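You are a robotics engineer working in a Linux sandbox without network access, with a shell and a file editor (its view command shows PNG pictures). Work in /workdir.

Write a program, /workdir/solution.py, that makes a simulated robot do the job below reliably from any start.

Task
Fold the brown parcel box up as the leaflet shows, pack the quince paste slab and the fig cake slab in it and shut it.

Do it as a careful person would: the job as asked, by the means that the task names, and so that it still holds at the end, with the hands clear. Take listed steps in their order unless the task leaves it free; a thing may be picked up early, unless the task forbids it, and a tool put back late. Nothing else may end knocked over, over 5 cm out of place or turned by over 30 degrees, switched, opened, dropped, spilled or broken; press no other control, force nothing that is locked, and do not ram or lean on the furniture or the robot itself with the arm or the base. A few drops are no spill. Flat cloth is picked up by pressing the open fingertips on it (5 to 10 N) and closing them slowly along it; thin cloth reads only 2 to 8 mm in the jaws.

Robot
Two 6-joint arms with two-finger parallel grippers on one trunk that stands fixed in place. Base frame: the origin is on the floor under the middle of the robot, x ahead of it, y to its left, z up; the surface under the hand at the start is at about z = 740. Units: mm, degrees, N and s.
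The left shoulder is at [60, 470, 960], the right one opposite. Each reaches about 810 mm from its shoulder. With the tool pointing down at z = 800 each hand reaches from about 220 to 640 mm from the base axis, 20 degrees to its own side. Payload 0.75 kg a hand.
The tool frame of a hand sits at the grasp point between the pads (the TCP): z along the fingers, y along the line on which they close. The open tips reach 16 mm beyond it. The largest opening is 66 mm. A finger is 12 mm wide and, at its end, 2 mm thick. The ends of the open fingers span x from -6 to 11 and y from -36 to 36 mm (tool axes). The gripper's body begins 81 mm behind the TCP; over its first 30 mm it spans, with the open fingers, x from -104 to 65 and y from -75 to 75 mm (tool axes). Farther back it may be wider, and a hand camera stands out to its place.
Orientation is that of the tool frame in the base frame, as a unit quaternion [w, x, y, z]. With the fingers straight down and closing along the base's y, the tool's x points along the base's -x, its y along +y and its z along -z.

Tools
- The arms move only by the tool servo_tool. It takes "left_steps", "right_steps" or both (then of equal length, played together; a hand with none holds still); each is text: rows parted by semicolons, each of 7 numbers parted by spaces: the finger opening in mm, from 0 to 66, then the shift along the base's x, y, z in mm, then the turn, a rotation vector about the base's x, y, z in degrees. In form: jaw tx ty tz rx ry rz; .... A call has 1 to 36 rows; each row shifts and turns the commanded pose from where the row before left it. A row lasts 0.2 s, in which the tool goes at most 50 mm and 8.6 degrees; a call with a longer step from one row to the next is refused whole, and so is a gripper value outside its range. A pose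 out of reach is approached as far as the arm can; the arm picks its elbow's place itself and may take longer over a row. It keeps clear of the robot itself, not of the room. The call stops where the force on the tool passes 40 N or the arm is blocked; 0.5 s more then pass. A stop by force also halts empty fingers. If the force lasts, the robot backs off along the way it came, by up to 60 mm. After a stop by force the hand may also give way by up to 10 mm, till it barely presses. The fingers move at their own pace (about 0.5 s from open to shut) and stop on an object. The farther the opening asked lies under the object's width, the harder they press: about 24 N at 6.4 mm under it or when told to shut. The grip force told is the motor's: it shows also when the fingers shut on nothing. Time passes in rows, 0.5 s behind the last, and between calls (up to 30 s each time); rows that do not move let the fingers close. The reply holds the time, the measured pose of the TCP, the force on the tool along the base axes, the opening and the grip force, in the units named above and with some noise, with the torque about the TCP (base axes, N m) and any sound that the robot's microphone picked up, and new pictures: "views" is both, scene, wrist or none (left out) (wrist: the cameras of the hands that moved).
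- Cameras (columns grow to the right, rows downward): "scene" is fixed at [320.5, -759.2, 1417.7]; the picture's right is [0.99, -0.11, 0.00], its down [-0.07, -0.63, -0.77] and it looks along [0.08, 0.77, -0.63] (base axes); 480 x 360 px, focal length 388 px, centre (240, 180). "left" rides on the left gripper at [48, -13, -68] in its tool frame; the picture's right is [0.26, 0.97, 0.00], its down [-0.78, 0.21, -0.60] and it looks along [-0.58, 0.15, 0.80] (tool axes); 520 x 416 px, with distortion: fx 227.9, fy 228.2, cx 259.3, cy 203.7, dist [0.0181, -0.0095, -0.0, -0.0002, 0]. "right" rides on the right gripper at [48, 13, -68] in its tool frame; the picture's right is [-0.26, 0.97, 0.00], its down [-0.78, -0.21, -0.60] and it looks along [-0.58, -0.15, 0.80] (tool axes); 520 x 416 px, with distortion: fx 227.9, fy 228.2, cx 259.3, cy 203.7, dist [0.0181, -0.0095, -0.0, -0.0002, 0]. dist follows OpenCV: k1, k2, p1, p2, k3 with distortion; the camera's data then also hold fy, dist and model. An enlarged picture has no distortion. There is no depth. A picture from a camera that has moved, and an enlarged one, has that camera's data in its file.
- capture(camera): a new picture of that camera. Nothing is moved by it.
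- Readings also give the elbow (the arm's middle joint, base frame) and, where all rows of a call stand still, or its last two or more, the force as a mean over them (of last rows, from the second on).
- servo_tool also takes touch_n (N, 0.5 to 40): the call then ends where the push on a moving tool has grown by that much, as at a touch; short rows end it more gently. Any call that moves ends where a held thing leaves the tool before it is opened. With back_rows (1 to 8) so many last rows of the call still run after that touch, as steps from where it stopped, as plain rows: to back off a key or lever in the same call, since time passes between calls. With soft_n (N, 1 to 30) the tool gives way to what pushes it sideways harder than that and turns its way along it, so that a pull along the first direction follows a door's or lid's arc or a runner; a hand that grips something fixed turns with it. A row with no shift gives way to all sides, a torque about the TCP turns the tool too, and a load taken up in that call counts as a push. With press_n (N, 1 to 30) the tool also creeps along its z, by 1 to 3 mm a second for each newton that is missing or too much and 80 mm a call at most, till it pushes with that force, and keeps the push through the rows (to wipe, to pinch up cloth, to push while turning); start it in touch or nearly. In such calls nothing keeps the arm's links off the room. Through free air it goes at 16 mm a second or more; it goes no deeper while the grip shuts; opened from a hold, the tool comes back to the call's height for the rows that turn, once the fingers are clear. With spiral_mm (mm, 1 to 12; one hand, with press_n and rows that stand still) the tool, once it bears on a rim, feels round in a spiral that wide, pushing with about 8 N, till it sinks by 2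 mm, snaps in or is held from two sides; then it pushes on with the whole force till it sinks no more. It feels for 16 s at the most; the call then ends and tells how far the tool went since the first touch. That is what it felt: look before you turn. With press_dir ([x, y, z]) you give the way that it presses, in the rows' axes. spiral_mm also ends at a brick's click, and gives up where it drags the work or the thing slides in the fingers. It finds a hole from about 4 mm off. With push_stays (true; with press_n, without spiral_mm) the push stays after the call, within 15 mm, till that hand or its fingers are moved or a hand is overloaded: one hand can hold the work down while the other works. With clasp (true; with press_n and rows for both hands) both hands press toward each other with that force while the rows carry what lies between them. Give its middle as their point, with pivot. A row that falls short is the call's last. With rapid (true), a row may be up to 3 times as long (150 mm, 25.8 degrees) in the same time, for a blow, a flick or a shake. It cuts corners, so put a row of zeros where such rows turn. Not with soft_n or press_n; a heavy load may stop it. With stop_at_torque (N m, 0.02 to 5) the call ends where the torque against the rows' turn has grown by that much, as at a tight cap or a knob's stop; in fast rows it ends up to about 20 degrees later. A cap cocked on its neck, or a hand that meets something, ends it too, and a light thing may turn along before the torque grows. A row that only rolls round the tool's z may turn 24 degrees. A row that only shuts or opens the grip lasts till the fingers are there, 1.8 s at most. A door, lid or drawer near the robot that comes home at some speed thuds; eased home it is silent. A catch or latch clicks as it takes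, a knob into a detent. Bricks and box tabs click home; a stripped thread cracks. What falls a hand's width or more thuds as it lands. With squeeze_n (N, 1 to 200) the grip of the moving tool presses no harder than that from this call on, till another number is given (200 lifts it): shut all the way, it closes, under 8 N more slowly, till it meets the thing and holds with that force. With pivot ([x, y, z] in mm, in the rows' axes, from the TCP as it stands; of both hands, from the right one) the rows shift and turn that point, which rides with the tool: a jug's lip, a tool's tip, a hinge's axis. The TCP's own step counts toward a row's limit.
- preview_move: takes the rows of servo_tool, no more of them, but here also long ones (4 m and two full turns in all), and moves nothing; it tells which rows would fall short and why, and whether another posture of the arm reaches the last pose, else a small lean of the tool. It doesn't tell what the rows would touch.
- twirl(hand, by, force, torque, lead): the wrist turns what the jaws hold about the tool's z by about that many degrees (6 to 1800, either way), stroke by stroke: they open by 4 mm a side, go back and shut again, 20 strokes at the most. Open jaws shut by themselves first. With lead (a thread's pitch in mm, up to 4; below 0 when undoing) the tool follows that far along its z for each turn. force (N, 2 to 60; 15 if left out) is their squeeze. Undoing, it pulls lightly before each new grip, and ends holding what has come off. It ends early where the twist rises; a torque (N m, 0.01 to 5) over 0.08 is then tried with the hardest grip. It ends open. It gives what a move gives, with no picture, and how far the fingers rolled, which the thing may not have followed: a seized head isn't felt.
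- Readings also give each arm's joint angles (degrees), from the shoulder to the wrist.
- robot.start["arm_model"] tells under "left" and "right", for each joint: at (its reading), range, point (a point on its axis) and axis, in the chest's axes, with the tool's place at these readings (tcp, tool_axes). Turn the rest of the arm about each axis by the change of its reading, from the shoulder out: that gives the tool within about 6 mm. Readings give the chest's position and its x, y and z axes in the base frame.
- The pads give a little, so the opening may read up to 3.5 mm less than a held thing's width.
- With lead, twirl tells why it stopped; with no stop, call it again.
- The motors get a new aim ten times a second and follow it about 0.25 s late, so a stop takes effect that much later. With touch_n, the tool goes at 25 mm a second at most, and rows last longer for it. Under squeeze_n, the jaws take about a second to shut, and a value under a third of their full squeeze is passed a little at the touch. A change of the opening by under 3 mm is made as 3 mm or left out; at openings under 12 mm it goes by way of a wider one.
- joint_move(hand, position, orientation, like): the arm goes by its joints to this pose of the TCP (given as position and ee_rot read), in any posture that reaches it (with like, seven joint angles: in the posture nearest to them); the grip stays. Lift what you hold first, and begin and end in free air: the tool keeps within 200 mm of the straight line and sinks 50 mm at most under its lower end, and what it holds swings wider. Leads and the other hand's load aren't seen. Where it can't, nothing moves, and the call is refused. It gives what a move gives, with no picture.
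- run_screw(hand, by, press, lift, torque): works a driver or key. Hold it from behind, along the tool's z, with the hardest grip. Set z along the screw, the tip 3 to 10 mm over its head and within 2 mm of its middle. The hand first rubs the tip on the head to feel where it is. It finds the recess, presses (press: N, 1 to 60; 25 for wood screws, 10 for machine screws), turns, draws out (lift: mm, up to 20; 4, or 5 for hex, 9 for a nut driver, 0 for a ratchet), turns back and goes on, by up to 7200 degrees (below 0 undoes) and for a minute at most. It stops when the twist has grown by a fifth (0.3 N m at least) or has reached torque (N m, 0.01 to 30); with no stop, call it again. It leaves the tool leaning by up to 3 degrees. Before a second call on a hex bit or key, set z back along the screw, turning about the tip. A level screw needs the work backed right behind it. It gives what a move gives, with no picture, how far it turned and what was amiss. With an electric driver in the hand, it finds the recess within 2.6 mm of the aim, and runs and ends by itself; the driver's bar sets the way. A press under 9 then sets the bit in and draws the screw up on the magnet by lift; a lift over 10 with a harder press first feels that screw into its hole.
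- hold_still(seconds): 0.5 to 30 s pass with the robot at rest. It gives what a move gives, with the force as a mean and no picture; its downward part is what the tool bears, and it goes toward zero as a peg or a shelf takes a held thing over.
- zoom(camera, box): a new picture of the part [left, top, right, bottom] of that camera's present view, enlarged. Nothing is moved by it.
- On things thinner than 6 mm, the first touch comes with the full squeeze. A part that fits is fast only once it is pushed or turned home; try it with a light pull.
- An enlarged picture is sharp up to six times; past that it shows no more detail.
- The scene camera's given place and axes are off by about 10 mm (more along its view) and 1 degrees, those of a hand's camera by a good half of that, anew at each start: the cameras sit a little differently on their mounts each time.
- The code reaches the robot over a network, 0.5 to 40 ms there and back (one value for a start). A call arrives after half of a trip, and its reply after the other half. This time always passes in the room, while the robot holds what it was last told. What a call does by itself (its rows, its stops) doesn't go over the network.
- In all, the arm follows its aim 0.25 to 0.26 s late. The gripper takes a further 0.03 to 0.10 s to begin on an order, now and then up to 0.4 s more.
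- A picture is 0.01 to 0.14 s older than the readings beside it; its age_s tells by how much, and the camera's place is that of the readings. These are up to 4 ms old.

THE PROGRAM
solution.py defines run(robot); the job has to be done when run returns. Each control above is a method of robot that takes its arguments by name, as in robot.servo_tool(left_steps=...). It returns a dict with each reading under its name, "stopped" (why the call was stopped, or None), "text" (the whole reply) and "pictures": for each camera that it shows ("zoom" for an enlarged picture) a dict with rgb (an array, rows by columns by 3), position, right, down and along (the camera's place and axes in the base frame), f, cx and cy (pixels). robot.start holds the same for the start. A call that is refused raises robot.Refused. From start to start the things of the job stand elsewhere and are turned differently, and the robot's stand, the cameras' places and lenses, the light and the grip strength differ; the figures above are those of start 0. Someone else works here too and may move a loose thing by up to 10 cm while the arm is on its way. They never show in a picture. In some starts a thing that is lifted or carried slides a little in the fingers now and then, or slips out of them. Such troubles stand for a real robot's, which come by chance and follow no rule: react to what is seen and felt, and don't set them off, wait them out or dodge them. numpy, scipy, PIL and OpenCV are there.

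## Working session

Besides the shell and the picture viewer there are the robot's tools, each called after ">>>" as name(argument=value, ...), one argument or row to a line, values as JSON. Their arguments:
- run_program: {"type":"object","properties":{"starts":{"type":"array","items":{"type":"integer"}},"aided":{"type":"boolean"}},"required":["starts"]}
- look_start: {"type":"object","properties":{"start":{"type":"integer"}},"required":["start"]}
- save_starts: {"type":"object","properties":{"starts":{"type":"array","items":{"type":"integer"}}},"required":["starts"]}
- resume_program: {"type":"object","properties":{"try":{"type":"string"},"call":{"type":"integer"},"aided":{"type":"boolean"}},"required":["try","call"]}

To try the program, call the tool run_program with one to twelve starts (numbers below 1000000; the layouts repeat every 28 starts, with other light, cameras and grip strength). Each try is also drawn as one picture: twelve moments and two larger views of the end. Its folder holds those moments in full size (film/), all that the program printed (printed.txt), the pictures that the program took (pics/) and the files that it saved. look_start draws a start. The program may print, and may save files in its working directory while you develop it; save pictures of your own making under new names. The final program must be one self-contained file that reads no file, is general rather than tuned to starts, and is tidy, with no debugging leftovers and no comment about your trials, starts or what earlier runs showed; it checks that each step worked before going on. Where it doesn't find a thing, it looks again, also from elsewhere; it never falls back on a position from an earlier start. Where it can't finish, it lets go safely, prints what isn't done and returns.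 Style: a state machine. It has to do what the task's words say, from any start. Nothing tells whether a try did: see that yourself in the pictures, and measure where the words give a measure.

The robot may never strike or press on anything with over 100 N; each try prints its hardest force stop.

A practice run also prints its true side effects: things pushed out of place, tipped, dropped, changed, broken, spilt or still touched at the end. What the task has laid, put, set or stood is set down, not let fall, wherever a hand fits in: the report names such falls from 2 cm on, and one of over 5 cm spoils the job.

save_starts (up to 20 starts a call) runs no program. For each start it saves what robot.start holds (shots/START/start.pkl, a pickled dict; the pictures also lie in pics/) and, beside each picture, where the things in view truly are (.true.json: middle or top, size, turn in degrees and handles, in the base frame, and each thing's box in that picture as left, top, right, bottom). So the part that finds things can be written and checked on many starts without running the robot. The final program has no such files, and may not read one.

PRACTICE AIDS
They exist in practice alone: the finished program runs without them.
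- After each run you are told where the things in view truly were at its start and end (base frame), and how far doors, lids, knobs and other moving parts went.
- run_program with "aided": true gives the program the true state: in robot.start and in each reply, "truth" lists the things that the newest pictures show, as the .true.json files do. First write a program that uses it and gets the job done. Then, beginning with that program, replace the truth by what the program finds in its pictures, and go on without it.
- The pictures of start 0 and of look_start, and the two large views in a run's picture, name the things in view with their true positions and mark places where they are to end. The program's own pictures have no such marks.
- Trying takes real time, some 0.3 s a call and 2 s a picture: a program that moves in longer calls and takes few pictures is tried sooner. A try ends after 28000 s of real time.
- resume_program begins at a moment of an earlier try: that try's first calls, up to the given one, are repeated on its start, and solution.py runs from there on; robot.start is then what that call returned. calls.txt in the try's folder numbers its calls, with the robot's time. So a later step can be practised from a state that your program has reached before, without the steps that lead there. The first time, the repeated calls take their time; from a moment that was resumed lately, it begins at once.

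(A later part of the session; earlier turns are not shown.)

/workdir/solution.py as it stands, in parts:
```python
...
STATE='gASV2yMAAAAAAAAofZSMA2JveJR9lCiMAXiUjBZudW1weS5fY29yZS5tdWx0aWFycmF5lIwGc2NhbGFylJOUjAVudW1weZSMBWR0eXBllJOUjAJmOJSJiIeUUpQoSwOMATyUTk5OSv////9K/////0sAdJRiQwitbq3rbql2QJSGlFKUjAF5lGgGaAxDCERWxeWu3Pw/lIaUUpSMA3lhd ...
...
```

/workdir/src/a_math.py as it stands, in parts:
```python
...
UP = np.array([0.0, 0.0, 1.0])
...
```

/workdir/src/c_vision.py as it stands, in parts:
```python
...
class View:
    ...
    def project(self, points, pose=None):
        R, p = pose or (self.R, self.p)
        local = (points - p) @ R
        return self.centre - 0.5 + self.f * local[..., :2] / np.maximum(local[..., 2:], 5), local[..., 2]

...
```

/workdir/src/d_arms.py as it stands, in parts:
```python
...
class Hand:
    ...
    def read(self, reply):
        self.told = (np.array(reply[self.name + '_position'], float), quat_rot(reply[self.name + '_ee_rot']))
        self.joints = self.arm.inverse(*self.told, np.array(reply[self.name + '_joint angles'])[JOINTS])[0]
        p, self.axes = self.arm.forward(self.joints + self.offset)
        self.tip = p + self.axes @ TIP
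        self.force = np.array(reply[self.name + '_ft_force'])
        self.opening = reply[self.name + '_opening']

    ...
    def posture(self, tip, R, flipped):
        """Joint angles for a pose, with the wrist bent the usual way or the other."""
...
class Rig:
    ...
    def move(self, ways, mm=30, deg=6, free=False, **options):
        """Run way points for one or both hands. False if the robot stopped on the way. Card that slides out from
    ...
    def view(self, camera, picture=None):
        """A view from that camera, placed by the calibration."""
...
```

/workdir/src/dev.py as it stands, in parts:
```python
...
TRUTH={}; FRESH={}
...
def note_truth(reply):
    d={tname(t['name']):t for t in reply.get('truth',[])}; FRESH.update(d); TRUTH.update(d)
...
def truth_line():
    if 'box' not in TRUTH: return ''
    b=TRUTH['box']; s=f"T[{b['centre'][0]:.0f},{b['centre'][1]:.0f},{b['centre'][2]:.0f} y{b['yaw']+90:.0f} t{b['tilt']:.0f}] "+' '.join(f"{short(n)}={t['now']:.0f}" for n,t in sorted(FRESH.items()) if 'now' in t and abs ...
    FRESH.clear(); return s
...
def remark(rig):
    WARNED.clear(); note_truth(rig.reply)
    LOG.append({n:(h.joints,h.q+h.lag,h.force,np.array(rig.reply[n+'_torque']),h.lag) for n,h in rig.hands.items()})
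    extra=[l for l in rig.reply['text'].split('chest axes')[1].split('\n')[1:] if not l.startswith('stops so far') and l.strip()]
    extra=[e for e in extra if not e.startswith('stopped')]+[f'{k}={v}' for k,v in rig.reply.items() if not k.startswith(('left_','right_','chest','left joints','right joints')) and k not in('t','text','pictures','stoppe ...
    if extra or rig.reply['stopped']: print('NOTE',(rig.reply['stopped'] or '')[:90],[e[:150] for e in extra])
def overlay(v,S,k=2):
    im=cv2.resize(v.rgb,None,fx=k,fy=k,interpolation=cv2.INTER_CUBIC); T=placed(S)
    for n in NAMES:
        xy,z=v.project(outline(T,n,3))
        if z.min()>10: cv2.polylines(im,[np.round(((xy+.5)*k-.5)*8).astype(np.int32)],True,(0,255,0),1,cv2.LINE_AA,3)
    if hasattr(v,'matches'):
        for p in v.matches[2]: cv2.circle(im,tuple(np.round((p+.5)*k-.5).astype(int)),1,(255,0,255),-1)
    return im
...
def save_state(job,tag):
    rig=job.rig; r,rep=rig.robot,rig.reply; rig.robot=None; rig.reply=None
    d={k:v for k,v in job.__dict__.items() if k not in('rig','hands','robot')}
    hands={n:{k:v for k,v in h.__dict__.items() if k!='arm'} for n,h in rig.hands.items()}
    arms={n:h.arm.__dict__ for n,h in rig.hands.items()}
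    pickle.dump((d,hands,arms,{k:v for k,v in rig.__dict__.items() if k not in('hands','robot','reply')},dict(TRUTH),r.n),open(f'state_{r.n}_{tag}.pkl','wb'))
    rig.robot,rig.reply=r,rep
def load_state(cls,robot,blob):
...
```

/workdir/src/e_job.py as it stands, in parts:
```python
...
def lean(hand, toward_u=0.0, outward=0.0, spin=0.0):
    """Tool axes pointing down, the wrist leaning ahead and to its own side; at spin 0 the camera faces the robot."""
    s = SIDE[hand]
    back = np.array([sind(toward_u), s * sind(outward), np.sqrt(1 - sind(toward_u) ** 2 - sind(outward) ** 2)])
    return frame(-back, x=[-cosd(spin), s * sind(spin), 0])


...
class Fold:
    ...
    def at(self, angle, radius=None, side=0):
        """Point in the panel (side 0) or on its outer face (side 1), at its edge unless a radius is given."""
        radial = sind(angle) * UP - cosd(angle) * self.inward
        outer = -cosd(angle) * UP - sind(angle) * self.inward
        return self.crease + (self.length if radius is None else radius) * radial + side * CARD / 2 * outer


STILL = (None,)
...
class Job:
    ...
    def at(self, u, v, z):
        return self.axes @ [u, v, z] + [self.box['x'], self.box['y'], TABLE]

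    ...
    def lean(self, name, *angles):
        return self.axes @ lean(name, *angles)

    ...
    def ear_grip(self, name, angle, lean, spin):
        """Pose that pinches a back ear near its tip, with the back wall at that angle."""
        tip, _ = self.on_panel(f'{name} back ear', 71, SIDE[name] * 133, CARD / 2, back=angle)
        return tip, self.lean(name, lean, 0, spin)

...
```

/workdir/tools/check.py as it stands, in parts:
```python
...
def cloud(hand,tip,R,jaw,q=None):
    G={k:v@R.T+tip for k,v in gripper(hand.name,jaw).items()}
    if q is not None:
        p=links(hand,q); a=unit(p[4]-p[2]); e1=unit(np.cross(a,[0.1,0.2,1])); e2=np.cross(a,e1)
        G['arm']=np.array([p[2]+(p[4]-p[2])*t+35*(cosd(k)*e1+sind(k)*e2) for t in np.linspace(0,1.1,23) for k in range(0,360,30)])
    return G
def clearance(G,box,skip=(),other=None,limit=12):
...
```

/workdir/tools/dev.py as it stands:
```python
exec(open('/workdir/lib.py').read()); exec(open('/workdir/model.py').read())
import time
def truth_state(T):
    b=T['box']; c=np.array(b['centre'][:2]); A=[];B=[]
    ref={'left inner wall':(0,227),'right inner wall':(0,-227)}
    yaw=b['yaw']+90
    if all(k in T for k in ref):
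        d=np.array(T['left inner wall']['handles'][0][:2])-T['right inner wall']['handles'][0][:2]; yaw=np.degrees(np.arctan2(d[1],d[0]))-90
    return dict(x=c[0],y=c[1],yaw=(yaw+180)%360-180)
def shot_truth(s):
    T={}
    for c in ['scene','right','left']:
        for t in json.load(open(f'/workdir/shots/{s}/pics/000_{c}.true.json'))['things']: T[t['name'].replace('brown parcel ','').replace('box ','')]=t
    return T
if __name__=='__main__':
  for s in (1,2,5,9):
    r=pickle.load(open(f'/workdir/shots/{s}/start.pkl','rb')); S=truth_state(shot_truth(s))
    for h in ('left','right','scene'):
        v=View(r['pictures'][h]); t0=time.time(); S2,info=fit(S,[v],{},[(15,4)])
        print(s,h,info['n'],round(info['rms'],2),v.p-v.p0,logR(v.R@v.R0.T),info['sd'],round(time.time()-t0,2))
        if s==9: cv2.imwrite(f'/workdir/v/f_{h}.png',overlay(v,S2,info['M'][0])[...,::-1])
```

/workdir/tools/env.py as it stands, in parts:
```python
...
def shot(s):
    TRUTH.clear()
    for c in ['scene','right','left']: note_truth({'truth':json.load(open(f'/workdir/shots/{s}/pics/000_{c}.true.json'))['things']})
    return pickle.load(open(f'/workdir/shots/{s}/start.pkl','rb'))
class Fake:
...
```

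```bash
cd /workdir && cat src/c_vision.py; cat tools/build.py tools/dry.py tools/env.py tools/sheet.py; cat exp.py
```

```text
# ---------------------------------------------------------------- seeing

class View:
    """One picture, freed of distortion, with the camera's pose (R, p) and simple colour maps."""

    def __init__(self, picture, camera):
        self.camera = camera
        self.f = float(picture['f'])
        self.centre = np.array([picture['cx'], picture['cy']], float)
        self.rgb = picture['rgb']
        if picture.get('dist') is not None:
            K = np.array([[self.f, 0, self.centre[0]], [0, picture['fy'], self.centre[1]], [0, 0, 1]])
            square = K.copy()
            square[1, 1] = self.f
            self.rgb = cv2.undistort(self.rgb, K, np.asarray(picture['dist'], float), None, square)
        self.R = nearest_rotation(np.column_stack([picture['right'], picture['down'], picture['along']]))
        self.p = np.array(picture['position'], float)
        self.told = (self.R, self.p)
        r, g, b = cv2.split(cv2.GaussianBlur(self.rgb.astype(np.float32), (0, 0), 0.7))
        total = r + g + b + 12
        self.light, self.warm, self.red, self.contrast = total / 3, (r - b) / total, (r - g) / total, r - b
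        self.card = ((self.warm > 0.07) & (self.light > 45) & (self.red < 0.75 * self.warm)).astype(np.float32)
        self.table = ((self.warm < 0) & (self.light > 45)).astype(np.float32)

    def project(self, points, pose=None):
        R, p = pose or (self.R, self.p)
        local = (points - p) @ R
        return self.centre - 0.5 + self.f * local[..., :2] / np.maximum(local[..., 2:], 5), local[..., 2]

    @staticmethod
    def sample(image, xy):
        xy = xy.astype(np.float32)
        return cv2.remap(image, xy[..., 0], xy[..., 1], cv2.INTER_LINEAR, borderMode=cv2.BORDER_CONSTANT)

    def paint(self, mask, polygon):
        depth = (polygon - self.p) @ self.R[:, 2] - 10
        kept = []
        for i in range(len(polygon)):
            j = (i + 1) % len(polygon)
            if depth[i] > 0:
                kept.append(polygon[i])
            if depth[i] * depth[j] < 0:
                kept.append(polygon[i] + (polygon[j] - polygon[i]) * depth[i] / (depth[i] - depth[j]))
        if len(kept) > 2:
            cv2.fillPoly(mask, [np.round(self.project(np.array(kept))[0] * 8).astype(np.int32)], 1, shift=3)

    def silhouette(self, places):
        mask = np.zeros(self.warm.shape, np.uint8)
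        for name in NAMES:
            for z in (0, CARD):
                self.paint(mask, outline(places, name, z))
        return mask.astype(np.float32)

    def match(self, places, reach):
        """Pair points on the model's silhouette with card-to-table steps up to reach pixels away."""
        def pixels(flat, z):
            return self.project(to_room(places, EDGE_PANEL, np.c_[flat, np.full(len(flat), z)]))

        (under, depth), (over, _), (ahead, _) = pixels(EDGE_AT, 0), pixels(EDGE_AT, CARD), pixels(EDGE_AT + EDGE_DIR, CARD)
        along = ahead - over
        length = np.maximum(np.linalg.norm(along, axis=1), 1e-6)
        normal = np.c_[along[:, 1], -along[:, 0]] / length[:, None]
        mask = self.silhouette(places)
        gap = 2.5 + np.abs(((over - under) * normal).sum(1))[:, None] / 2
        plus, minus = (self.sample(mask, ((under + over) / 2 + s * gap * normal)[None])[0] for s in (1, -1))
        normal *= np.where(plus > minus, -1, 1)[:, None]
        upper = ((over - under) * normal).sum(1) > 0
        edge = np.where(upper[:, None], over, under)
        inside = ((edge > 3) & (edge < np.array(mask.shape[::-1]) - 4)).all(1)
        index = np.nonzero((np.minimum(plus, minus) < 0.1) & inside & (depth > 20) & (length * depth / self.f > 0.2))[0]
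        if not len(index):
            return index, np.zeros((0, 3)), np.zeros((0, 2)), np.zeros((0, 2))
        k = np.arange(-reach - 3, reach + 4)
        line = edge[index, None] + k[None, :, None] * normal[index, None]
        card, table = self.sample(self.card, line) > 0.5, self.sample(self.table, line) > 0.5
        value = self.sample(self.contrast, line)
        clean = card[:, :-6] & card[:, 1:-5] & table[:, 5:-1] & table[:, 6:]
        score = np.where(clean, (value[:, 2:-4] - value[:, 4:-2]) / (1 + (k[3:-3] / reach) ** 2), 0)
        row, best = np.arange(len(index)), score.argmax(1)
        high, low = value[row, best + 1], value[row, best + 5]
        part = sum(np.clip((value[row, best + m] - low) / np.maximum(high - low, 1), 0, 1) for m in (2, 3, 4))
        found = edge[index] + (k[best + 3] - 1.5 + part)[:, None] * normal[index]
        got = score[row, best] > 0
        index = index[got]
        return EDGE_PANEL[index], np.c_[EDGE_AT[index], CARD * upper[index]], found[got], normal[index]

    def misfit(self, places, matches, pose=None):
        panel, points, found, normal = matches
        return ((self.project(to_room(places, panel, points), pose)[0] - found) * normal).sum(1)


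def robust_step(residual, x, sigma, width):
    """One Gauss-Newton step on pixel residuals, with a Cauchy loss and a zero-mean prior on x."""
    r = residual(x)
    J = np.column_stack([(residual(x + 0.02 * e) - r) / 0.02 for e in np.eye(len(x))])
    step = np.zeros(len(x))
    for scale in (3, 3, 1, 1, 1, 1):
        w = 0.25 / width ** 2 / (1 + ((r + J @ step) / (scale * width)) ** 2)
        A = J.T @ (J * w[:, None]) + np.diag(1 / sigma ** 2)
        step = -np.linalg.solve(A, J.T @ (w * r) + x / sigma ** 2)
    return x + step, np.sqrt(np.diag(np.linalg.inv(A)))


def fit_box(box, views, free, camera_sigma, reaches=(24, 16, 10, 6, 4, 3)):
    """Fit the values named in free (name -> prior spread) and each camera's pose to the silhouettes.

    Returns the new box state, the spread left on each value and the number of edge points that agree."""
    keys = list(free)
    sigma = np.r_[[free[k] for k in keys], np.tile(np.repeat(camera_sigma, 3), len(views))]
    start = [(v.R, v.p) for v in views]

    def state(x):
        return {**box, **{k: box.get(k, 0) + d for k, d in zip(keys, x)}}

    def pose(x, i):
        d = x[len(keys) + 6 * i:][:6]
        return rotv(d[3:]) @ start[i][0], start[i][1] + d[:3]

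    def residual(x):
        places = placed(state(x))
        return np.concatenate([v.misfit(places, v.matches, pose(x, i)) for i, v in enumerate(views)])

    x = np.zeros(len(sigma))
    for reach in reaches:
        places = placed(state(x))
        for v in views:
            v.matches = v.match(places, reach)
        x, spread = robust_step(residual, x, sigma, max(0.8, reach / 4))
        for i, v in enumerate(views):
            v.R, v.p = pose(x, i)
    return state(x), dict(zip(keys, spread)), int((np.abs(residual(x)) < 1.2).sum())


def overlap(box, views):
    """How much more card than table the views show inside the box's silhouette."""
    places = placed(box)
    return sum(float(np.vdot(v.silhouette(places), v.card - v.table)) for v in views)


CELL = 4.0
GRID_X, GRID_Y = np.arange(-100, 900, CELL), np.arange(-700, 700, CELL)


def from_above(view, image, height):
    """An image of the view laid on a level grid (rows along x, columns along y) at that height."""
    grid = np.stack(np.broadcast_arrays(GRID_X[:, None], GRID_Y[None, :], TABLE + height), -1)
    xy, depth = view.project(grid)
    return view.sample(image, xy) * (depth > 20)


def search_blank(views):
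    """Coarse place of the flat blank: the best overlap of its shape with card-coloured parts of the table."""
    evidence = sum(from_above(v, v.card - v.table, CARD) for v in views).astype(np.float32)
    half = 80
    best = (0, None)
    for yaw in range(-180, 180, 4):
        places = placed({'x': 0, 'y': 0, 'yaw': yaw})
        shape = np.zeros((2 * half + 1,) * 2, np.uint8)
        for name in NAMES:
            cv2.fillPoly(shape, [np.round(outline(places, name, 0)[:, 1::-1] / CELL + half).astype(np.int32)], 1)
        rim = cv2.dilate(shape, np.ones((15, 15), np.uint8))
        score = cv2.matchTemplate(evidence, 2 * shape.astype(np.float32) - rim, cv2.TM_CCORR)
        i, j = np.unravel_index(score.argmax(), score.shape)
        if score[i, j] > max(best[0], 0.25 * shape.sum()):
            best = (score[i, j], {'x': GRID_X[i + half], 'y': GRID_Y[j + half], 'yaw': float(yaw)})
    return best[1]


"""build.py exp.py [state.pkl]  -> solution.py (dev);  build.py final -> tidy solution.py"""
import sys,glob,base64
parts=sorted(glob.glob('/workdir/src/[a-y]_*.py'))
src=''.join(open(p).read() for p in parts)
if sys.argv[1]=='final':
    src+=open('/workdir/src/z_run.py').read()
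    src=''.join(l for l in src.splitlines(True) if not l.rstrip().endswith('# DEV'))
else:
    src+=open('/workdir/src/dev.py').read()
    src+='\nSTATE=%r\n'%(base64.b64encode(open(sys.argv[2],'rb').read()).decode() if len(sys.argv)>2 else None)
    src+=open(sys.argv[1]).read()
open('/workdir/solution.py','w').write(src); compile(src,'solution.py','exec')
"""Kinematic dry run of solution.py (dev build with a state): prints REACH / SINGULAR warnings."""
import pickle,base64,builtins
G={}; exec(open('/workdir/solution.py').read(),G)
import numpy as np
from scipy.spatial.transform import Rotation
class Dry:
    Refused=RuntimeError
    def __init__(s):
        s.start=pickle.load(open('/workdir/shots/0/start.pkl','rb'))
        s.arm={n:G['Arm'](s.start['arm_model'][n],np.array(s.start['chest position'],float)) for n in G['HANDS']}
        s.r=dict(s.start); s.cmd={}; s.q={}; s.rows=0
        H=pickle.loads(base64.b64decode(G['STATE']))[1]
        for n in s.arm: s.cmd[n]=H[n]['command']; s.q[n]=H[n]['joints']; s.set(n,H[n]['jaw'])
        s.start=dict(s.r)
    def set(s,n,jaw):
        s.q[n]=s.arm[n].inverse(*s.cmd[n],s.q[n])[0]; p,R=s.arm[n].forward(s.q[n]); x,y,z,w=Rotation.from_matrix(R).as_quat()
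        s.r.update({n+'_position':p,n+'_ee_rot':[w,x,y,z],n+'_joint angles':np.insert(s.q[n],2,0),n+'_opening':max(jaw,2.),'stopped':None,n+'_torque':[0,0,0]})
    def servo_tool(s,**k):
        for n in s.arm:
            for row in filter(None,k.get(n+'_steps','').split(';')):
                v=np.array(row.split(),float); s.cmd[n]=(s.cmd[n][0]+v[1:4],G['rotv'](v[4:])@s.cmd[n][1]); s.set(n,v[0]); s.rows+=1
        return dict(s.r)
    def hold_still(s,**k): return dict(s.r)
def sync(self):
    self.aim,self.R=self.arm.forward(self.q+self.offset); self.aim=self.aim+self.R@G['TIP']
G['Hand'].sync=sync
G['remark']=lambda rig:G['WARNED'].clear()
for f in('snap','peek','save_state'): G[f]=lambda job,*a,f=f,**k:builtins.print(' .',f,*a)
G['Job'].look=lambda self,*a,**k:{}
G['print']=lambda *a,**k:builtins.print(*a) if a and a[0] in('REACH','SINGULAR') else None
G['run'](Dry())
import glob,json
exec(''.join(open(p).read() for p in sorted(glob.glob('/workdir/src/[a-y]_*.py')))+open('/workdir/src/dev.py').read())
def shot(s):
    TRUTH.clear()
    for c in ['scene','right','left']: note_truth({'truth':json.load(open(f'/workdir/shots/{s}/pics/000_{c}.true.json'))['things']})
    return pickle.load(open(f'/workdir/shots/{s}/start.pkl','rb'))
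class Fake:
    def __init__(s,r): s.start=r
import sys,glob
from PIL import Image,ImageDraw
def sheet(fs,out,n=3,w=520,h=416,rot=False):
    W=Image.new('RGB',(w*n,h*((len(fs)+n-1)//n)))
    for i,f in enumerate(fs):
        im=Image.open(f).convert('RGB')
        if rot: im=im.rotate(180)
        s=min(w/im.width,h/im.height)
        if abs(s-1)>0.1: im=im.resize((int(im.width*s),int(im.height*s)),Image.LANCZOS)
        ImageDraw.Draw(im).text((3,3),f.split('/')[-1][:-4],fill=(255,255,0))
        W.paste(im,(w*(i%n),h*(i//n)))
    W.save(out)
if __name__=='__main__':
    import argparse
    p=argparse.ArgumentParser();p.add_argument('fs',nargs='+');p.add_argument('-o',default='v/a.png');p.add_argument('-n',type=int,default=3);p.add_argument('-w',type=int,default=520);p.add_argument('-r',action='store_true')
    a=p.parse_args(); sheet(a.fs,a.o,a.n,a.w,int(a.w*0.8),a.r)
def run(robot):
    job=load_state(Job,robot,STATE); rig=job.rig; n='right'; h=job.hands[n]
    def p(tag): rig.view(n); print(tag,rig.robot.n,rig.reply['right_gripper_force'],h.opening,h.force,*[TRUTH[k]['now'] for k in('right outer','right top','right inner')],TRUTH['right inner']['centre'],TRUTH['box']['centre'])
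    rig.move({n:[STILL]*3}); p('wait')
    rig.move({n:[(None,None,0)]*3},squeeze_n=12); p('12')
    rig.move({n:[(None,None,0)]*3},squeeze_n=7); p('7')
    a=h.aim
    rig.move({n:[(a-8*UP,),STILL]},mm=3); p('down8')
    rig.move({n:[(None,None,0)]*3},squeeze_n=20); p('20')
    rig.move({n:[(a-16*UP,),STILL]},mm=3); p('down16')
    rig.move({n:[(a,None,30),STILL,STILL]}); p('open')
    job.box.update(x=360,y=3,yaw=0)
    R=job.lean(n,0,0,180)
    rig.move({n:[(job.at(-18,-93,85),R),(job.at(-10,-92,80),R,0),STILL,STILL]},free=True); p('over')
    for z in (58,46):
        rig.move({n:[(job.at(-10,-92,z),),STILL]},mm=3); p(f'z{z}')
    rig.move({n:[(job.at(-10,-92,90),),STILL]},free=True); p('off'); snap(job); save_state(job,'off')
```

```bash
cd /workdir && cat tools/check.py; ls runs | tr '\n' ' '; ls runs/051_start0 runs/051_start0/pics | head -60
```

```text
exec(open('/workdir/tools/env.py').read())
def _box(x,y,z,st=6):
    g=[np.linspace(a,b,max(2,int(abs(b-a)/st)+1)) for a,b in (x,y,z)]
    P=np.stack(np.meshgrid(*g,indexing='ij'),-1); m=np.ones(P.shape[:3],bool); m[1:-1,1:-1,1:-1]=False
    return P[m]
def _finger():
    out=[]
    for z in np.r_[np.arange(0,30,2),np.arange(30,89,4)]:
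        x0=np.interp(z,[0,65,73,74,88],[-1.5,-27.5,-27,-20,-20]); x1=np.interp(z,[0,50,62,73,74,88],[8.5,19,27.5,27,20,20])
        y0=np.interp(z,[0,72,88],[0,6.3,7]); y1=np.interp(z,[0,49,70,88],[1.2,23,26.5,26.5])
        out.append(_box((x0,x1),(y0,y1),(-z,-z),2 if z<30 else 4))
    return np.unique(np.vstack(out),axis=0)
FINGER=_finger()
def gripper(name,jaw):
    s=SIDE[name]
    parts={'f+':FINGER+[0,jaw/2,0],'f-':FINGER*[1,-1,1]-[0,jaw/2,0],'rail':_box((-19,19),(-76,76),(-113,-88)),'cam':_box((19,65),(-s*24,s*2),(-108,-86)),
           'block':np.vstack([_box((-115,-65),(-25,25),(-152,-110)),_box((-65,-39),(-20,20),(-150,-128))]),'body':_box((-39,30),(-35,35),(-235,-103),10)}
    return {k:v-[3.5,0,0] for k,v in parts.items()}
def poly_sd(P,poly):
    a=np.array(poly,float); b=np.roll(a,-1,0); d=b-a
    t=np.clip(((P[:,None]-a)*d).sum(-1)/(d*d).sum(-1),0,1); dist=np.linalg.norm(P[:,None]-a-t[...,None]*d,axis=-1).min(1)
    cr=((a[:,1]>P[:,None,1])!=(b[:,1]>P[:,None,1]))&(P[:,None,0]<a[:,0]+(P[:,None,1]-a[:,1])*d[:,0]/np.where(d[:,1]==0,1e-9,d[:,1]))
    return np.where(cr.sum(1)%2==1,-dist,dist)
def links(hand,q):
    arm=hand.arm; R,t=np.eye(3),np.zeros(3); pts=[]
    for axis,point,turn in zip(arm.axes,arm.points,q-arm.at):
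        pts.append(R@point+t); Q=rotv(axis*turn); R,t=R@Q,R@(point-Q@point)+t
    return pts
def cloud(hand,tip,R,jaw,q=None):
    G={k:v@R.T+tip for k,v in gripper(hand.name,jaw).items()}
    if q is not None:
        p=links(hand,q); a=unit(p[4]-p[2]); e1=unit(np.cross(a,[0.1,0.2,1])); e2=np.cross(a,e1)
        G['arm']=np.array([p[2]+(p[4]-p[2])*t+35*(cosd(k)*e1+sind(k)*e2) for t in np.linspace(0,1.1,23) for k in range(0,360,30)])
    return G
def clearance(G,box,skip=(),other=None,limit=12):
    places=placed(box); out={}
    for k,P in G.items():
        out[k,'table']=P[:,2].min()-TABLE
        d=np.c_[P[:,0]-180,P[:,2]-833,773-P[:,2]]; out[k,'platform']=(np.linalg.norm(np.maximum(d,0),axis=1)+np.minimum(d.max(1),0)).min()
        for n in NAMES:
            if n in skip: continue
            R,t=places[n]; L=(P-t)@R; dz=np.abs(L[:,2]-1.5)-1.5; near=dz<limit
            if near.any():
                sd=poly_sd(L[near,:2],PANELS[n][3]); d=np.c_[sd,dz[near]]; v=np.linalg.norm(np.maximum(d,0),axis=1)+np.minimum(d.max(1),0)
                if v.min()<0.5:
                    ins=sd<0; v=np.minimum(v.min(),0)
                    if k[0]!='f' or 1:
                        cross=(np.abs(L[near,2]-1.5)<3)&ins
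                        if cross.any() and (L[near,2][ins]>3).any() and (L[near,2][ins]<0).any(): v=min(v,sd[cross].min())
                out[k,n]=float(np.min(v))
        if other is not None:
            from scipy.spatial import cKDTree
            out[k,'other']=cKDTree(np.vstack(list(other.values()))).query(P)[0].min()-limit
    return ' '.join(f"{a}/{short(b)}:{v:.0f}" for (a,b),v in sorted(out.items(),key=lambda kv:kv[1]) if v<limit)
def fake_rig():
    return Rig(Fake(shot(0)))
def goto(hand,tip,R,jaw=None):
    hand.rows(hand.path([(tip,R,jaw)],30,6)); return hand.q
from scipy.spatial import cKDTree
def box_cloud(box,skip=(),step=5):
    places=placed(box); out=[]
    for n in NAMES:
        if n in skip: continue
        poly=np.array(PANELS[n][3],float); lo,hi=poly.min(0),poly.max(0)
        g=np.stack(np.meshgrid(*[np.linspace(a,b,int((b-a)/step)+2) for a,b in zip(lo,hi)]),-1).reshape(-1,2)
        g=g[poly_sd(g,poly)<0.1]; R,t=places[n]; out.append(np.c_[g,np.full(len(g),1.5)]@R.T+t)
    P=np.vstack(out); return P[P[:,2]>TABLE+5]
def hand_cloud(hand,tip,R,jaw):
    return np.vstack(list(cloud(hand,tip,R,jaw,hand.posture(tip,R,False)).values()))
def platform_gap(P):
    d=np.c_[P[:,0]-180,P[:,2]-833,773-P[:,2]]; return (np.linalg.norm(np.maximum(d,0),axis=1)+np.minimum(d.max(1),0)).min()
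def best_holder(job,name,obstacles,us,vs,tus=(-20,-10,0,10),tilts=(0,10,20,30,40,50),spins=(-100,-90,-60,-30,0,30,60,90,120,150,180),top=6):
    """obstacles: points in the room. Prints the best pose for each v."""
    tree=cKDTree(np.vstack(obstacles)); h=job.hands[name]; G=np.vstack([p[::2] for p in gripper(name,0).values()])
    for v in vs:
        out=[]
        for u in us:
            for tu in tus:
                for t in tilts:
                    for sp in spins:
                        P=G@job.lean(name,tu,t,sp).T+job.at(u,v,3)
                        out.append((min(tree.query(P,distance_upper_bound=40)[0].min(),platform_gap(P),40),u,tu,t,sp))
        out.sort(key=lambda r:-r[0]); n=0
        for c,u,tu,t,sp in out[:150]:
            tip,R=job.at(u,v,3),job.lean(name,tu,t,sp); q=h.posture(tip,R,False); p,Q=h.arm.forward(q)
            if np.linalg.norm(p+Q@TIP-tip)<0.5 and np.linalg.norm(log_rot(Q@R.T))<0.5 and q[4]>20 and abs(q[5])<165:
                print(f'v={v} clear {c:.0f} u={u} lean({tu},{t},{sp})',q.round(0)); n+=1
                if n>=top: break
003_start0 004_start0 005_start0 006_start0 007_start0 008_start0 009_start0 010_start0 011_start0 012_start0 013_start0 014_start20 015_start0 015_start20 016_start0 016_start20 017_start0 018_start0 019_start0 020_start0 021_start0 022_start0 023_start0 024_start0 025_start0 026_start0 027_start0 028_start0 029_start0 030_start0 031_start0 032_start0 033_start0 034_start0 035_start0 036_start0 037_start0 038_start0 039_start0 040_start0 041_start0 042_start0 043_start0 044_start0 045_start0 046_start0 047_start0 048_start0 049_start0 050_start0 051_start0 runs/051_start0:
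calls.txt
film
film.png
pics
printed.txt
solution.py
state_185_off.pkl

runs/051_start0/pics:
204_zoom.json
204_zoom.png
206_right.json
206_right.png
208_right.json
208_right.png
210_right.json
210_right.png
212_right.json
212_right.png
214_right.json
214_right.png
216_right.json
216_right.png
218_right.json
218_right.png
220_right.json
220_right.png
222_right.json
222_right.png
226_right.json
226_right.png
228_right.json
228_right.png
229_zoom.json
229_zoom.png
```

View /workdir/start0/pics/000_scene.png

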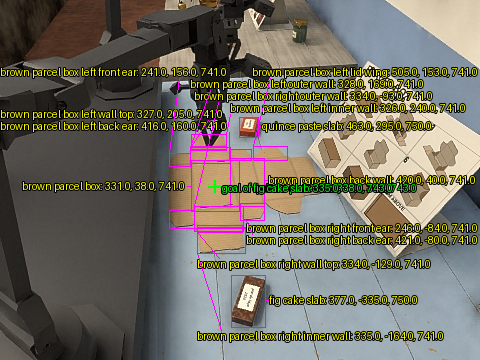

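```bash
cd /workdir && cat runs/051_start0/printed.txt; tail -30 runs/051_start0/calls.txt | cut -c1-160; python3 tools/sheet.py runs/051_start0/pics/204_zoom.png runs/051_start0/pics/229_zoom.png runs/051_start0/pics/222_right.png runs/051_start0/pics/228_right.png -n 2 -w 640
```

```text
wait 163 23.7 8.3 [2.  1.7 3.7] 90.0 69.4 110.7 [360.0, -89.0, 777.0] [360.0, 3.0, 741.0]
12 165 12.6 8.5 [3.9 5.8 3. ] 90.0 69.4 110.7 [360.0, -89.0, 777.0] [360.0, 3.0, 741.0]
7 167 7.8 8.8 [2.8 6.8 2.3] 90.0 69.4 110.7 [360.0, -89.0, 777.0] [360.0, 3.0, 741.0]
down8 169 8.1 9.0 [-1.6 -1.4 14. ] 90.0 69.5 110.5 [360.0, -89.0, 777.0] [360.0, 3.0, 741.0]
20 171 24.2 8.3 [-4.9 -6.8 14.2] 90.0 69.6 110.5 [360.0, -89.0, 777.0] [360.0, 3.0, 741.0]
down16 173 23.8 8.3 [ -8.6 -10.4  24.8] 90.0 69.6 110.5 [360.0, -89.0, 777.0] [360.0, 3.0, 741.0]
open 175 0.0 30.2 [ 1.5  1.6 -5. ] 89.9 69.3 109.7 [360.0, -89.0, 777.0] [360.0, 3.0, 741.0]
over 177 0.0 0.0 [-3.5 -5.6  0.8] 89.9 69.3 109.7 [360.0, -89.0, 777.0] [360.0, 3.0, 741.0]
z58 179 19.3 0.0 [ -4.6 -10.   21.8] 89.8 71.4 107.6 [360.0, -88.0, 777.0] [360.0, 3.0, 741.0]
NOTE stopped in row 5 (right hand): the force on the tool passed its limit at 50 N (the reading ['stops so far=1, the hardest at 50 N', 'stopped in row 5 (right hand)=the force on the tool passed its limit at 50 N (the readings are from after the stop); the commanded pose is now the mea']
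z46 182 0.3 0.0 [-1.8 -1.9  2.8] 89.7 71.0 108.0 [360.0, -88.0, 777.0] [361.0, 3.0, 742.0]
NOTE  ['stops so far=1, the hardest at 50 N']
off 184 0.0 0.0 [ 1.5 -0.7 -5.4] 89.8 70.9 108.1 [360.0, -89.0, 777.0] [361.0, 3.0, 742.0]
#185  T[361,3,742 y0 t0] back=91 lbe=91 li=81 lt=9 ri=108 ro=90 rt=71 l:e[ 0.2 -0.1  0.2]F[ 1. -1. -0.]
156 275.6 s hold_still
157 277.2 s servo_tool
158 277.3 s capture
159 278.6 s servo_tool
160 278.6 s capture
161 278.7 s zoom
162 279.8 s servo_tool
163 279.9 s capture
164 281.0 s servo_tool
165 281.0 s capture
166 282.2 s servo_tool
167 282.2 s capture
168 283.6 s servo_tool
169 283.6 s capture
170 284.7 s servo_tool
171 284.8 s capture
172 286.1 s servo_tool
173 286.2 s capture
174 287.3 s servo_tool
175 287.3 s capture
176 289.1 s servo_tool
177 289.1 s capture
178 292.0 s servo_tool
179 292.0 s capture
180 293.4 s servo_tool
181 294.5 s hold_still
182 294.5 s capture
183 295.4 s servo_tool
184 295.5 s capture
185 295.5 s zoom
```

View /workdir/v/a.png

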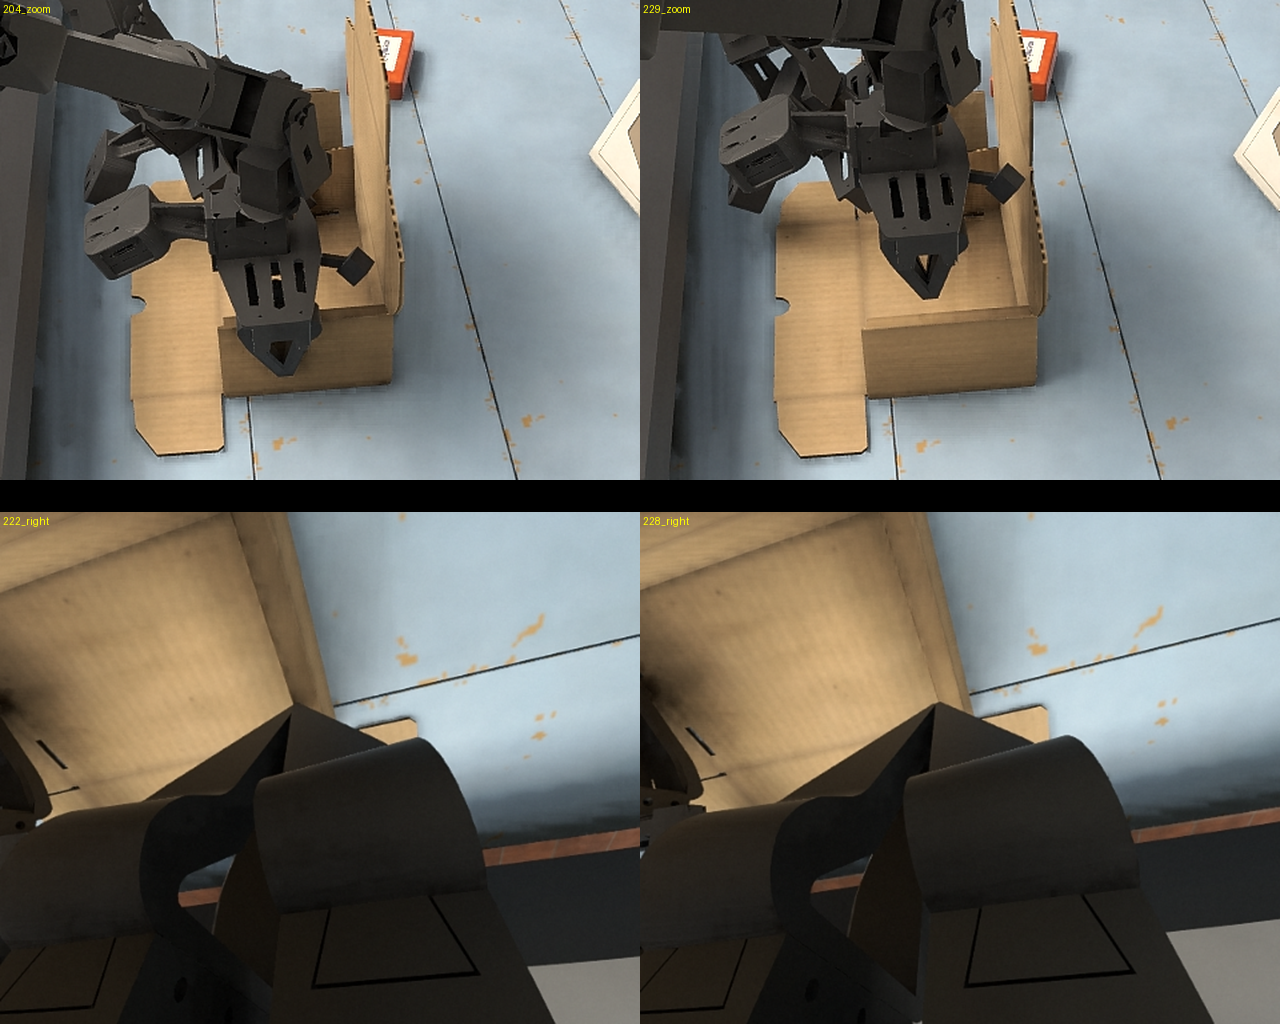

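```bash
cd /workdir && cat > exp.py <<'EOF'
def run(robot):
    job=load_state(Job,robot,STATE); rig=job.rig; n='right'; h=job.hands[n]
    seen=set(robot.start)
    def p(tag):
        new={k:v for k,v in rig.reply.items() if k not in seen and k not in('pictures','truth','text')}
        tx=[l for l in rig.reply['text'].split('\n') if l.split(':')[0] not in seen]
        rig.view(n); print(tag,rig.robot.n,h.opening,h.force,*[TRUTH[k]['now'] for k in('right outer','right top','right inner')],new,tx)
    print([k for k in robot.start])
    a=h.aim
    rig.move({n:[(a-8*UP,),STILL]},mm=3); p('down8')
    print(rig.reply['text'])
    rig.move({n:[(a-16*UP,),STILL]},mm=3); p('down16')
    rig.move({n:[(None,None,30),STILL,STILL]}); p('open')
    print(TRUTH['right inner'],TRUTH['right top'],TRUTH['box'])
EOF
python3 tools/build.py exp.py runs/048_start0/state_161_rolled.pkl && echo ok
```

```text
ok
```

>>> resume_program(
  try="048_start0",
  call=161,
  aided=true,
)

```text
start 0: the program ran to its end; ended at 283 s after 6 calls; force stops 0; side effects: sweet box is still touched; sweet box left back ear is still touched; picture: runs/052_start0/film.png
truly, at the start (base frame, mm): brown parcel box middle [331.0, 38.0, 741.0], turned -89.0 degrees; quince paste slab middle [463.0, 295.0, 750.0], turned -106.0 degrees; brown parcel box inside top [335.0, 38.0, 743.0], turned -89.0 degrees; fig cake slab middle [377.0, -335.0, 750.0], turned -114.0 degrees; brown parcel box left back ear middle [416.0, 160.0, 741.0], turned to 0.0 degrees (shut 90.0, open 0.0); brown parcel box right wall top middle [334.0, -129.0, 741.0], turned to 0.0 degrees (shut 90.0, open 0.0); brown parcel box right inner wall middle [335.0, -164.0, 741.0], turned to 0.0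 degrees (shut 90.0, open 0.0); brown parcel box left wall top middle [327.0, 205.0, 741.0], turned to 0.0 degrees (shut 90.0, open 0.0); brown parcel box left inner wall middle [326.0, 240.0, 741.0], turned to 0.0 degrees (shut 90.0, open 0.0); brown parcel box right outer wall middle [334.0, -93.0, 741.0], turned to -0.0 degrees (shut 90.0, open 0.0); brown parcel box left outer wall middle [328.0, 169.0, 741.0], turned to -0.0 degrees (shut 90.0, open 0.0); brown parcel box right front ear middle [246.0, -84.0, 741.0], turned to -0.0 degrees (shut 90.0, open 0.0); brown parcel box left lid wing middle [505.0, 153.0, 741.0], turned to 0.0 degrees (shut 90.0, open 0.0); brown parcel box right back ear middle [421.0, -80.0, 741.0], turned to 0.0 degrees (shut 90.0, open 0.0); brown parcel box left front ear middle [241.0, 156.0, 741.0], turned to -0.0 degrees (shut 90.0, open 0.0); brown parcel box back wall middle [420.0, 40.0, 741.0], turned to -0.0 degrees (shut 90.0, open 0.0)
truly, at the end (base frame, mm): brown parcel box middle [360.0, 3.0, 741.0], turned -90.0 degrees; quince paste slab middle [463.0, 295.0, 750.0], turned -106.0 degrees; brown parcel box inside top [364.0, 3.0, 743.0], turned -90.0 degrees; fig cake slab middle [377.0, -335.0, 750.0], turned -114.0 degrees; brown parcel box right outer wall middle [360.0, -96.0, 774.0], turned to 89.9 degrees (shut 90.0, open 0.0); brown parcel box left back ear middle [391.0, 97.0, 772.0], turned to 91.0 degrees (shut 90.0, open 0.0); brown parcel box right inner wall middle [360.0, -89.0, 777.0], turned to 109.3 degrees (shut 90.0, open 0.0); brown parcel box left outer wall middle [360.0, 134.0, 742.0], turned to 0.7 degrees (shut 90.0, open 0.0); brown parcel box right wall top middle [360.0, -92.0, 808.0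], turned to 69.7 degrees (shut 90.0, open 0.0); brown parcel box right front ear middle [272.0, -117.0, 742.0], turned to 0.1 degrees (shut 90.0, open 0.0); brown parcel box left wall top middle [361.0, 169.0, 743.0], turned to 9.4 degrees (shut 90.0, open 0.0); brown parcel box left inner wall middle [361.0, 172.0, 776.0], turned to 80.7 degrees (shut 90.0, open 0.0); brown parcel box left front ear middle [273.0, 123.0, 743.0], turned to 1.3 degrees (shut 90.0, open 0.0); brown parcel box back wall middle [416.0, 2.0, 774.0], turned to 91.3 degrees (shut 90.0, open 0.0); brown parcel box left lid wing middle [415.0, 114.0, 862.0], turned to 0.0 degrees (shut 90.0, open 0.0); brown parcel box front wall middle [271.0, 3.0, 742.0], turned to 1.2 degrees (shut 90.0, open 0.0)
truly, parts that move: brown parcel box left back ear turns from 90 (shut) to 0 (open) degrees: 0 at the start, 0 to 91 on the way, 91 at the end; brown parcel box right wall top turns from 90 (shut) to 0 (open) degrees: 0 at the start, 0 to 70 on the way, 69.7 at the end; brown parcel box right inner wall turns from 90 (shut) to 0 (open) degrees: 0 at the start, 0 to 110.7 on the way, 109.3 at the end; brown parcel box left wall top turns from 90 (shut) to 0 (open) degrees: 0 at the start, 0 to 9.4 on the way, 9.4 at the end; brown parcel box left inner wall turns from 90 (shut) to 0 (open) degrees: 0 at the start, 0 to 80.7 on the way, 80.7 at the end; brown parcel box right outer wall turns from 90 (shut) to 0 (open) degrees: -0 at the start, -0 to 90 on the way, 89.9 at the end; brown parcel box left outer wall turns from 90 (shut) to 0 (open) degrees: -0 at the start, -0 to 0.7 on the way, 0.7 at the end; brown parcel box right front ear turns from 90 (shut) to 0 (open) degrees: -0 at the start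, -0 to 0.1 on the way, 0.1 at the end
eft_position', 'left_ee_rot', 'left_ft_force', 'left_still pressing with', 'left_torque', 'left_opening', 'left_gripper_force', 'left_joint angles', 'left_elbow', 'right_position', 'right_ee_rot', 'right_ft_force', 'right_torque', 'right_opening', 'right_gripper_force', 'right_joint angles', 'right_elbow', 'chest position', 'chest axes', '2.69 times; it has an f, cx and cy of its own', 'truth', 'pictures', 'arm_model']
down8 163 8.3 [-3.1 -2.5 25.1] 90.0 69.4 110.7 {"right joints allow a turn about the tool's z of": [300.0, -50.0]} ["right joints allow a turn about the tool's z of: [300.0, -50.0]"]
t: 280.0
left_position: [374.0, 107.6, 759.9]
left_ee_rot: [-0.003, 0.949, 0.033, 0.313]
left_ft_force: [2.2, 1.9, 13.2]
left_still pressing with: 12
left_torque: [0.04, -0.05, 0.24]
left_opening: 2.0
left_gripper_force: 24.3
left_joint angles: [62.0, 38.4, 0.0, 104.0, -61.9, 37.5, -63.3]
left_elbow: [169.1, 263.9, 1157.8]
right_position: [340.9, -91.1, 774.3]
right_ee_rot: [-0.004, 1.0, -0.019, 0.01]
right_ft_force: [-3.1, -2.5, 25.1]
right_torque: [-0.37, 0.12, -0.1]
right_opening: 8.3
right_gripper_force: 24.3
right_joint angles: [53.7, 38.1, 0.0, 90.0, -0.9, 50.9, -123.5]
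right_elbow: [196.9, -283.0, 1158.9]
right joints allow a turn about the tool's z of: [300.0, -50.0]
chest position: [-0.5, -0.2, 960.2]
chest axes: [[1.0, 0.0, 0.0005], [0.0, 1.0, 0.0001], [-0.0005, -0.0001, 1.0]]
down16 165 8.3 [-6.9 -8.4 32. ] 90.0 70.0 110.1 {"right joints allow a turn about the tool's z of": [300.0, -50.0]} ["right joints allow a turn about the tool's z of: [300.0, -50.0]"]
open 167 30.2 [-2.8 -3.4  7.8] 89.9 69.7 109.3 {'left_mean force': [1.27, 2.38, 14.73], 'right_mean force': [-2.68, -3.0, 9.73], "right joints allow a turn about the tool's z of": [300.0, -50.0]} ['left_mean force: [1.27, 2.38, 14.73]', 'right_mean force: [-2.68, -3.0, 9.73]', "right joints allow a turn about the tool's z of: [300.0, -50.0]"]
{'name': 'brown parcel box right inner wall', 'centre': [360.0, -89.0, 777.0], 'handles': [[360.0, -88.0, 753.0]], 'moves': 'turns', 'axis': [-1.0, 0.0, 0.0], 'pivot': [360.0, -89.0, 809.0], 'now': 109.3, 'shut_open': [90.0, 0.0]} {'name': 'brown parcel box right wall top', 'centre': [360.0, -92.0, 808.0], 'moves': 'turns', 'axis': [-1.0, 0.0, 0.0], 'pivot': [360.0, -96.0, 807.0], 'now': 69.7, 'shut_open': [90.0, 0.0]} {'name': 'brown parcel box', 'centre': [360.0, 3.0, 741.0], 'size': [196.0, 113.0, 3.0], 'yaw': -90.0, 'tilt': 0, 'foot_top_z': [740.0, 743.0]}
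```

```bash
cd /workdir && cat >> src/dev.py <<'EOF'
def closeup(job,name,at,w=30,tag=''):
    rig=job.rig; v=rig.view(name); (u,w_),z=v.project(np.array(at)); k=w*v.f/z
    r=rig.robot.zoom(camera=name,box=[int(max(0,u-k)),int(max(0,w_-.8*k)),int(min(520,u+k)),int(min(416,w_+.8*k))]); note_truth(r)
    print(f'#{rig.robot.n} zoom',tag,truth_line())
EOF
python3 - <<'EOF'
s=open('/workdir/src/dev.py').read()
a=s.index("    extra=[l for l in rig.reply['text']"); b=s.index("def overlay")
s=s[:a]+"""    known=('t','text','pictures','stopped','truth','arm_model','chest position','chest axes','stops so far')
    own=('position','ee_rot','ft_force','torque','opening','gripper_force','joint angles','elbow','still pressing with','mean force')
    extra=[f'{k}={v}' for k,v in rig.reply.items() if k not in known and k.split('_',1)[-1] not in own and not k.startswith('stop') and 'joints allow' not in k]
    low=rig.reply['text'].lower()
    if any(w in low for w in('click','sound','heard','thud','microph')): extra.append('SOUND '+' '.join(l for l in low.split('\\n') if any(w in l for w in('click','sound','heard','thud','microph'))))
    if extra or rig.reply['stopped']: print('NOTE',(rig.reply['stopped'] or '')[:90],[e[:150] for e in extra])
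"""+s[b:]
open('/workdir/src/dev.py','w').write(s)
EOF
cat > exp.py <<'EOF'
def run(robot):
    job=load_state(Job,robot,STATE); rig=job.rig; n='right'; h=job.hands[n]
    job.box.update(x=360,y=3,yaw=0)
    R=job.lean(n,0,0,180)
    rig.move({n:[(job.at(-18,-93,90),R),(job.at(-40,-93,110),R,66),(job.at(-40,-93,110),job.lean(n,0,0,60)),(job.at(-40,-93,110),job.lean(n,0,0,-40)),(job.at(-36,-85,90),job.lean(n,-5,0,-80)),STILL,STILL]},free=True)
    closeup(job,n,job.at(-30,-91,3),22)
    closeup(job,n,job.at(0,-91,3),60)
    save_state(job,'look')
EOF
python3 tools/build.py exp.py runs/049_start0/state_176_open.pkl && sed -i "s/for f in('snap','peek','save_state')/for f in('snap','peek','save_state','closeup')/" tools/dry.py && python3 tools/dry.py | grep -v '^ \.'
cat > /tmp/c.py <<'EOF'
exec(open('/workdir/tools/check.py').read())
job=Job(Fake(shot(0))); job.box=dict(x=360,y=3,yaw=0,back=92,**{'left back ear':90,'right back ear':90,'right outer':90,'right top':70,'right inner':110})
L=job.hands['left']; tip,R=job.ear_grip('left',92,-36,180); O=cloud(L,tip,R,2,L.posture(tip,R,False))
h=job.hands['right']
for tip,R in [(job.at(-40,-93,110),job.lean('right',0,0,s)) for s in (180,120,90,60,0,-40)]+[(job.at(-36,-85,90),job.lean('right',-5,0,-80))]:
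    print(clearance(cloud(h,tip,R,66,h.posture(tip,R,False)),job.box,other=O))
EOF
python3 /tmp/c.py
```

```text
rail/flap:11
block/flap:6
block/flap:-13
```

```bash
cd /workdir && sed -i 's/job.at(-40,-93,110)/job.at(-72,-100,120)/g' exp.py /tmp/c.py && python3 /tmp/c.py && python3 tools/build.py exp.py runs/049_start0/state_176_open.pkl && python3 tools/dry.py | grep -v '^ \.'
```

```text
block/flap:1
```

```bash
cd /workdir && sed -i 's/job.at(-72,-100,120)/job.at(-82,-100,120)/g' exp.py /tmp/c.py && python3 /tmp/c.py && python3 tools/build.py exp.py runs/049_start0/state_176_open.pkl
```

```text
block/flap:11
```

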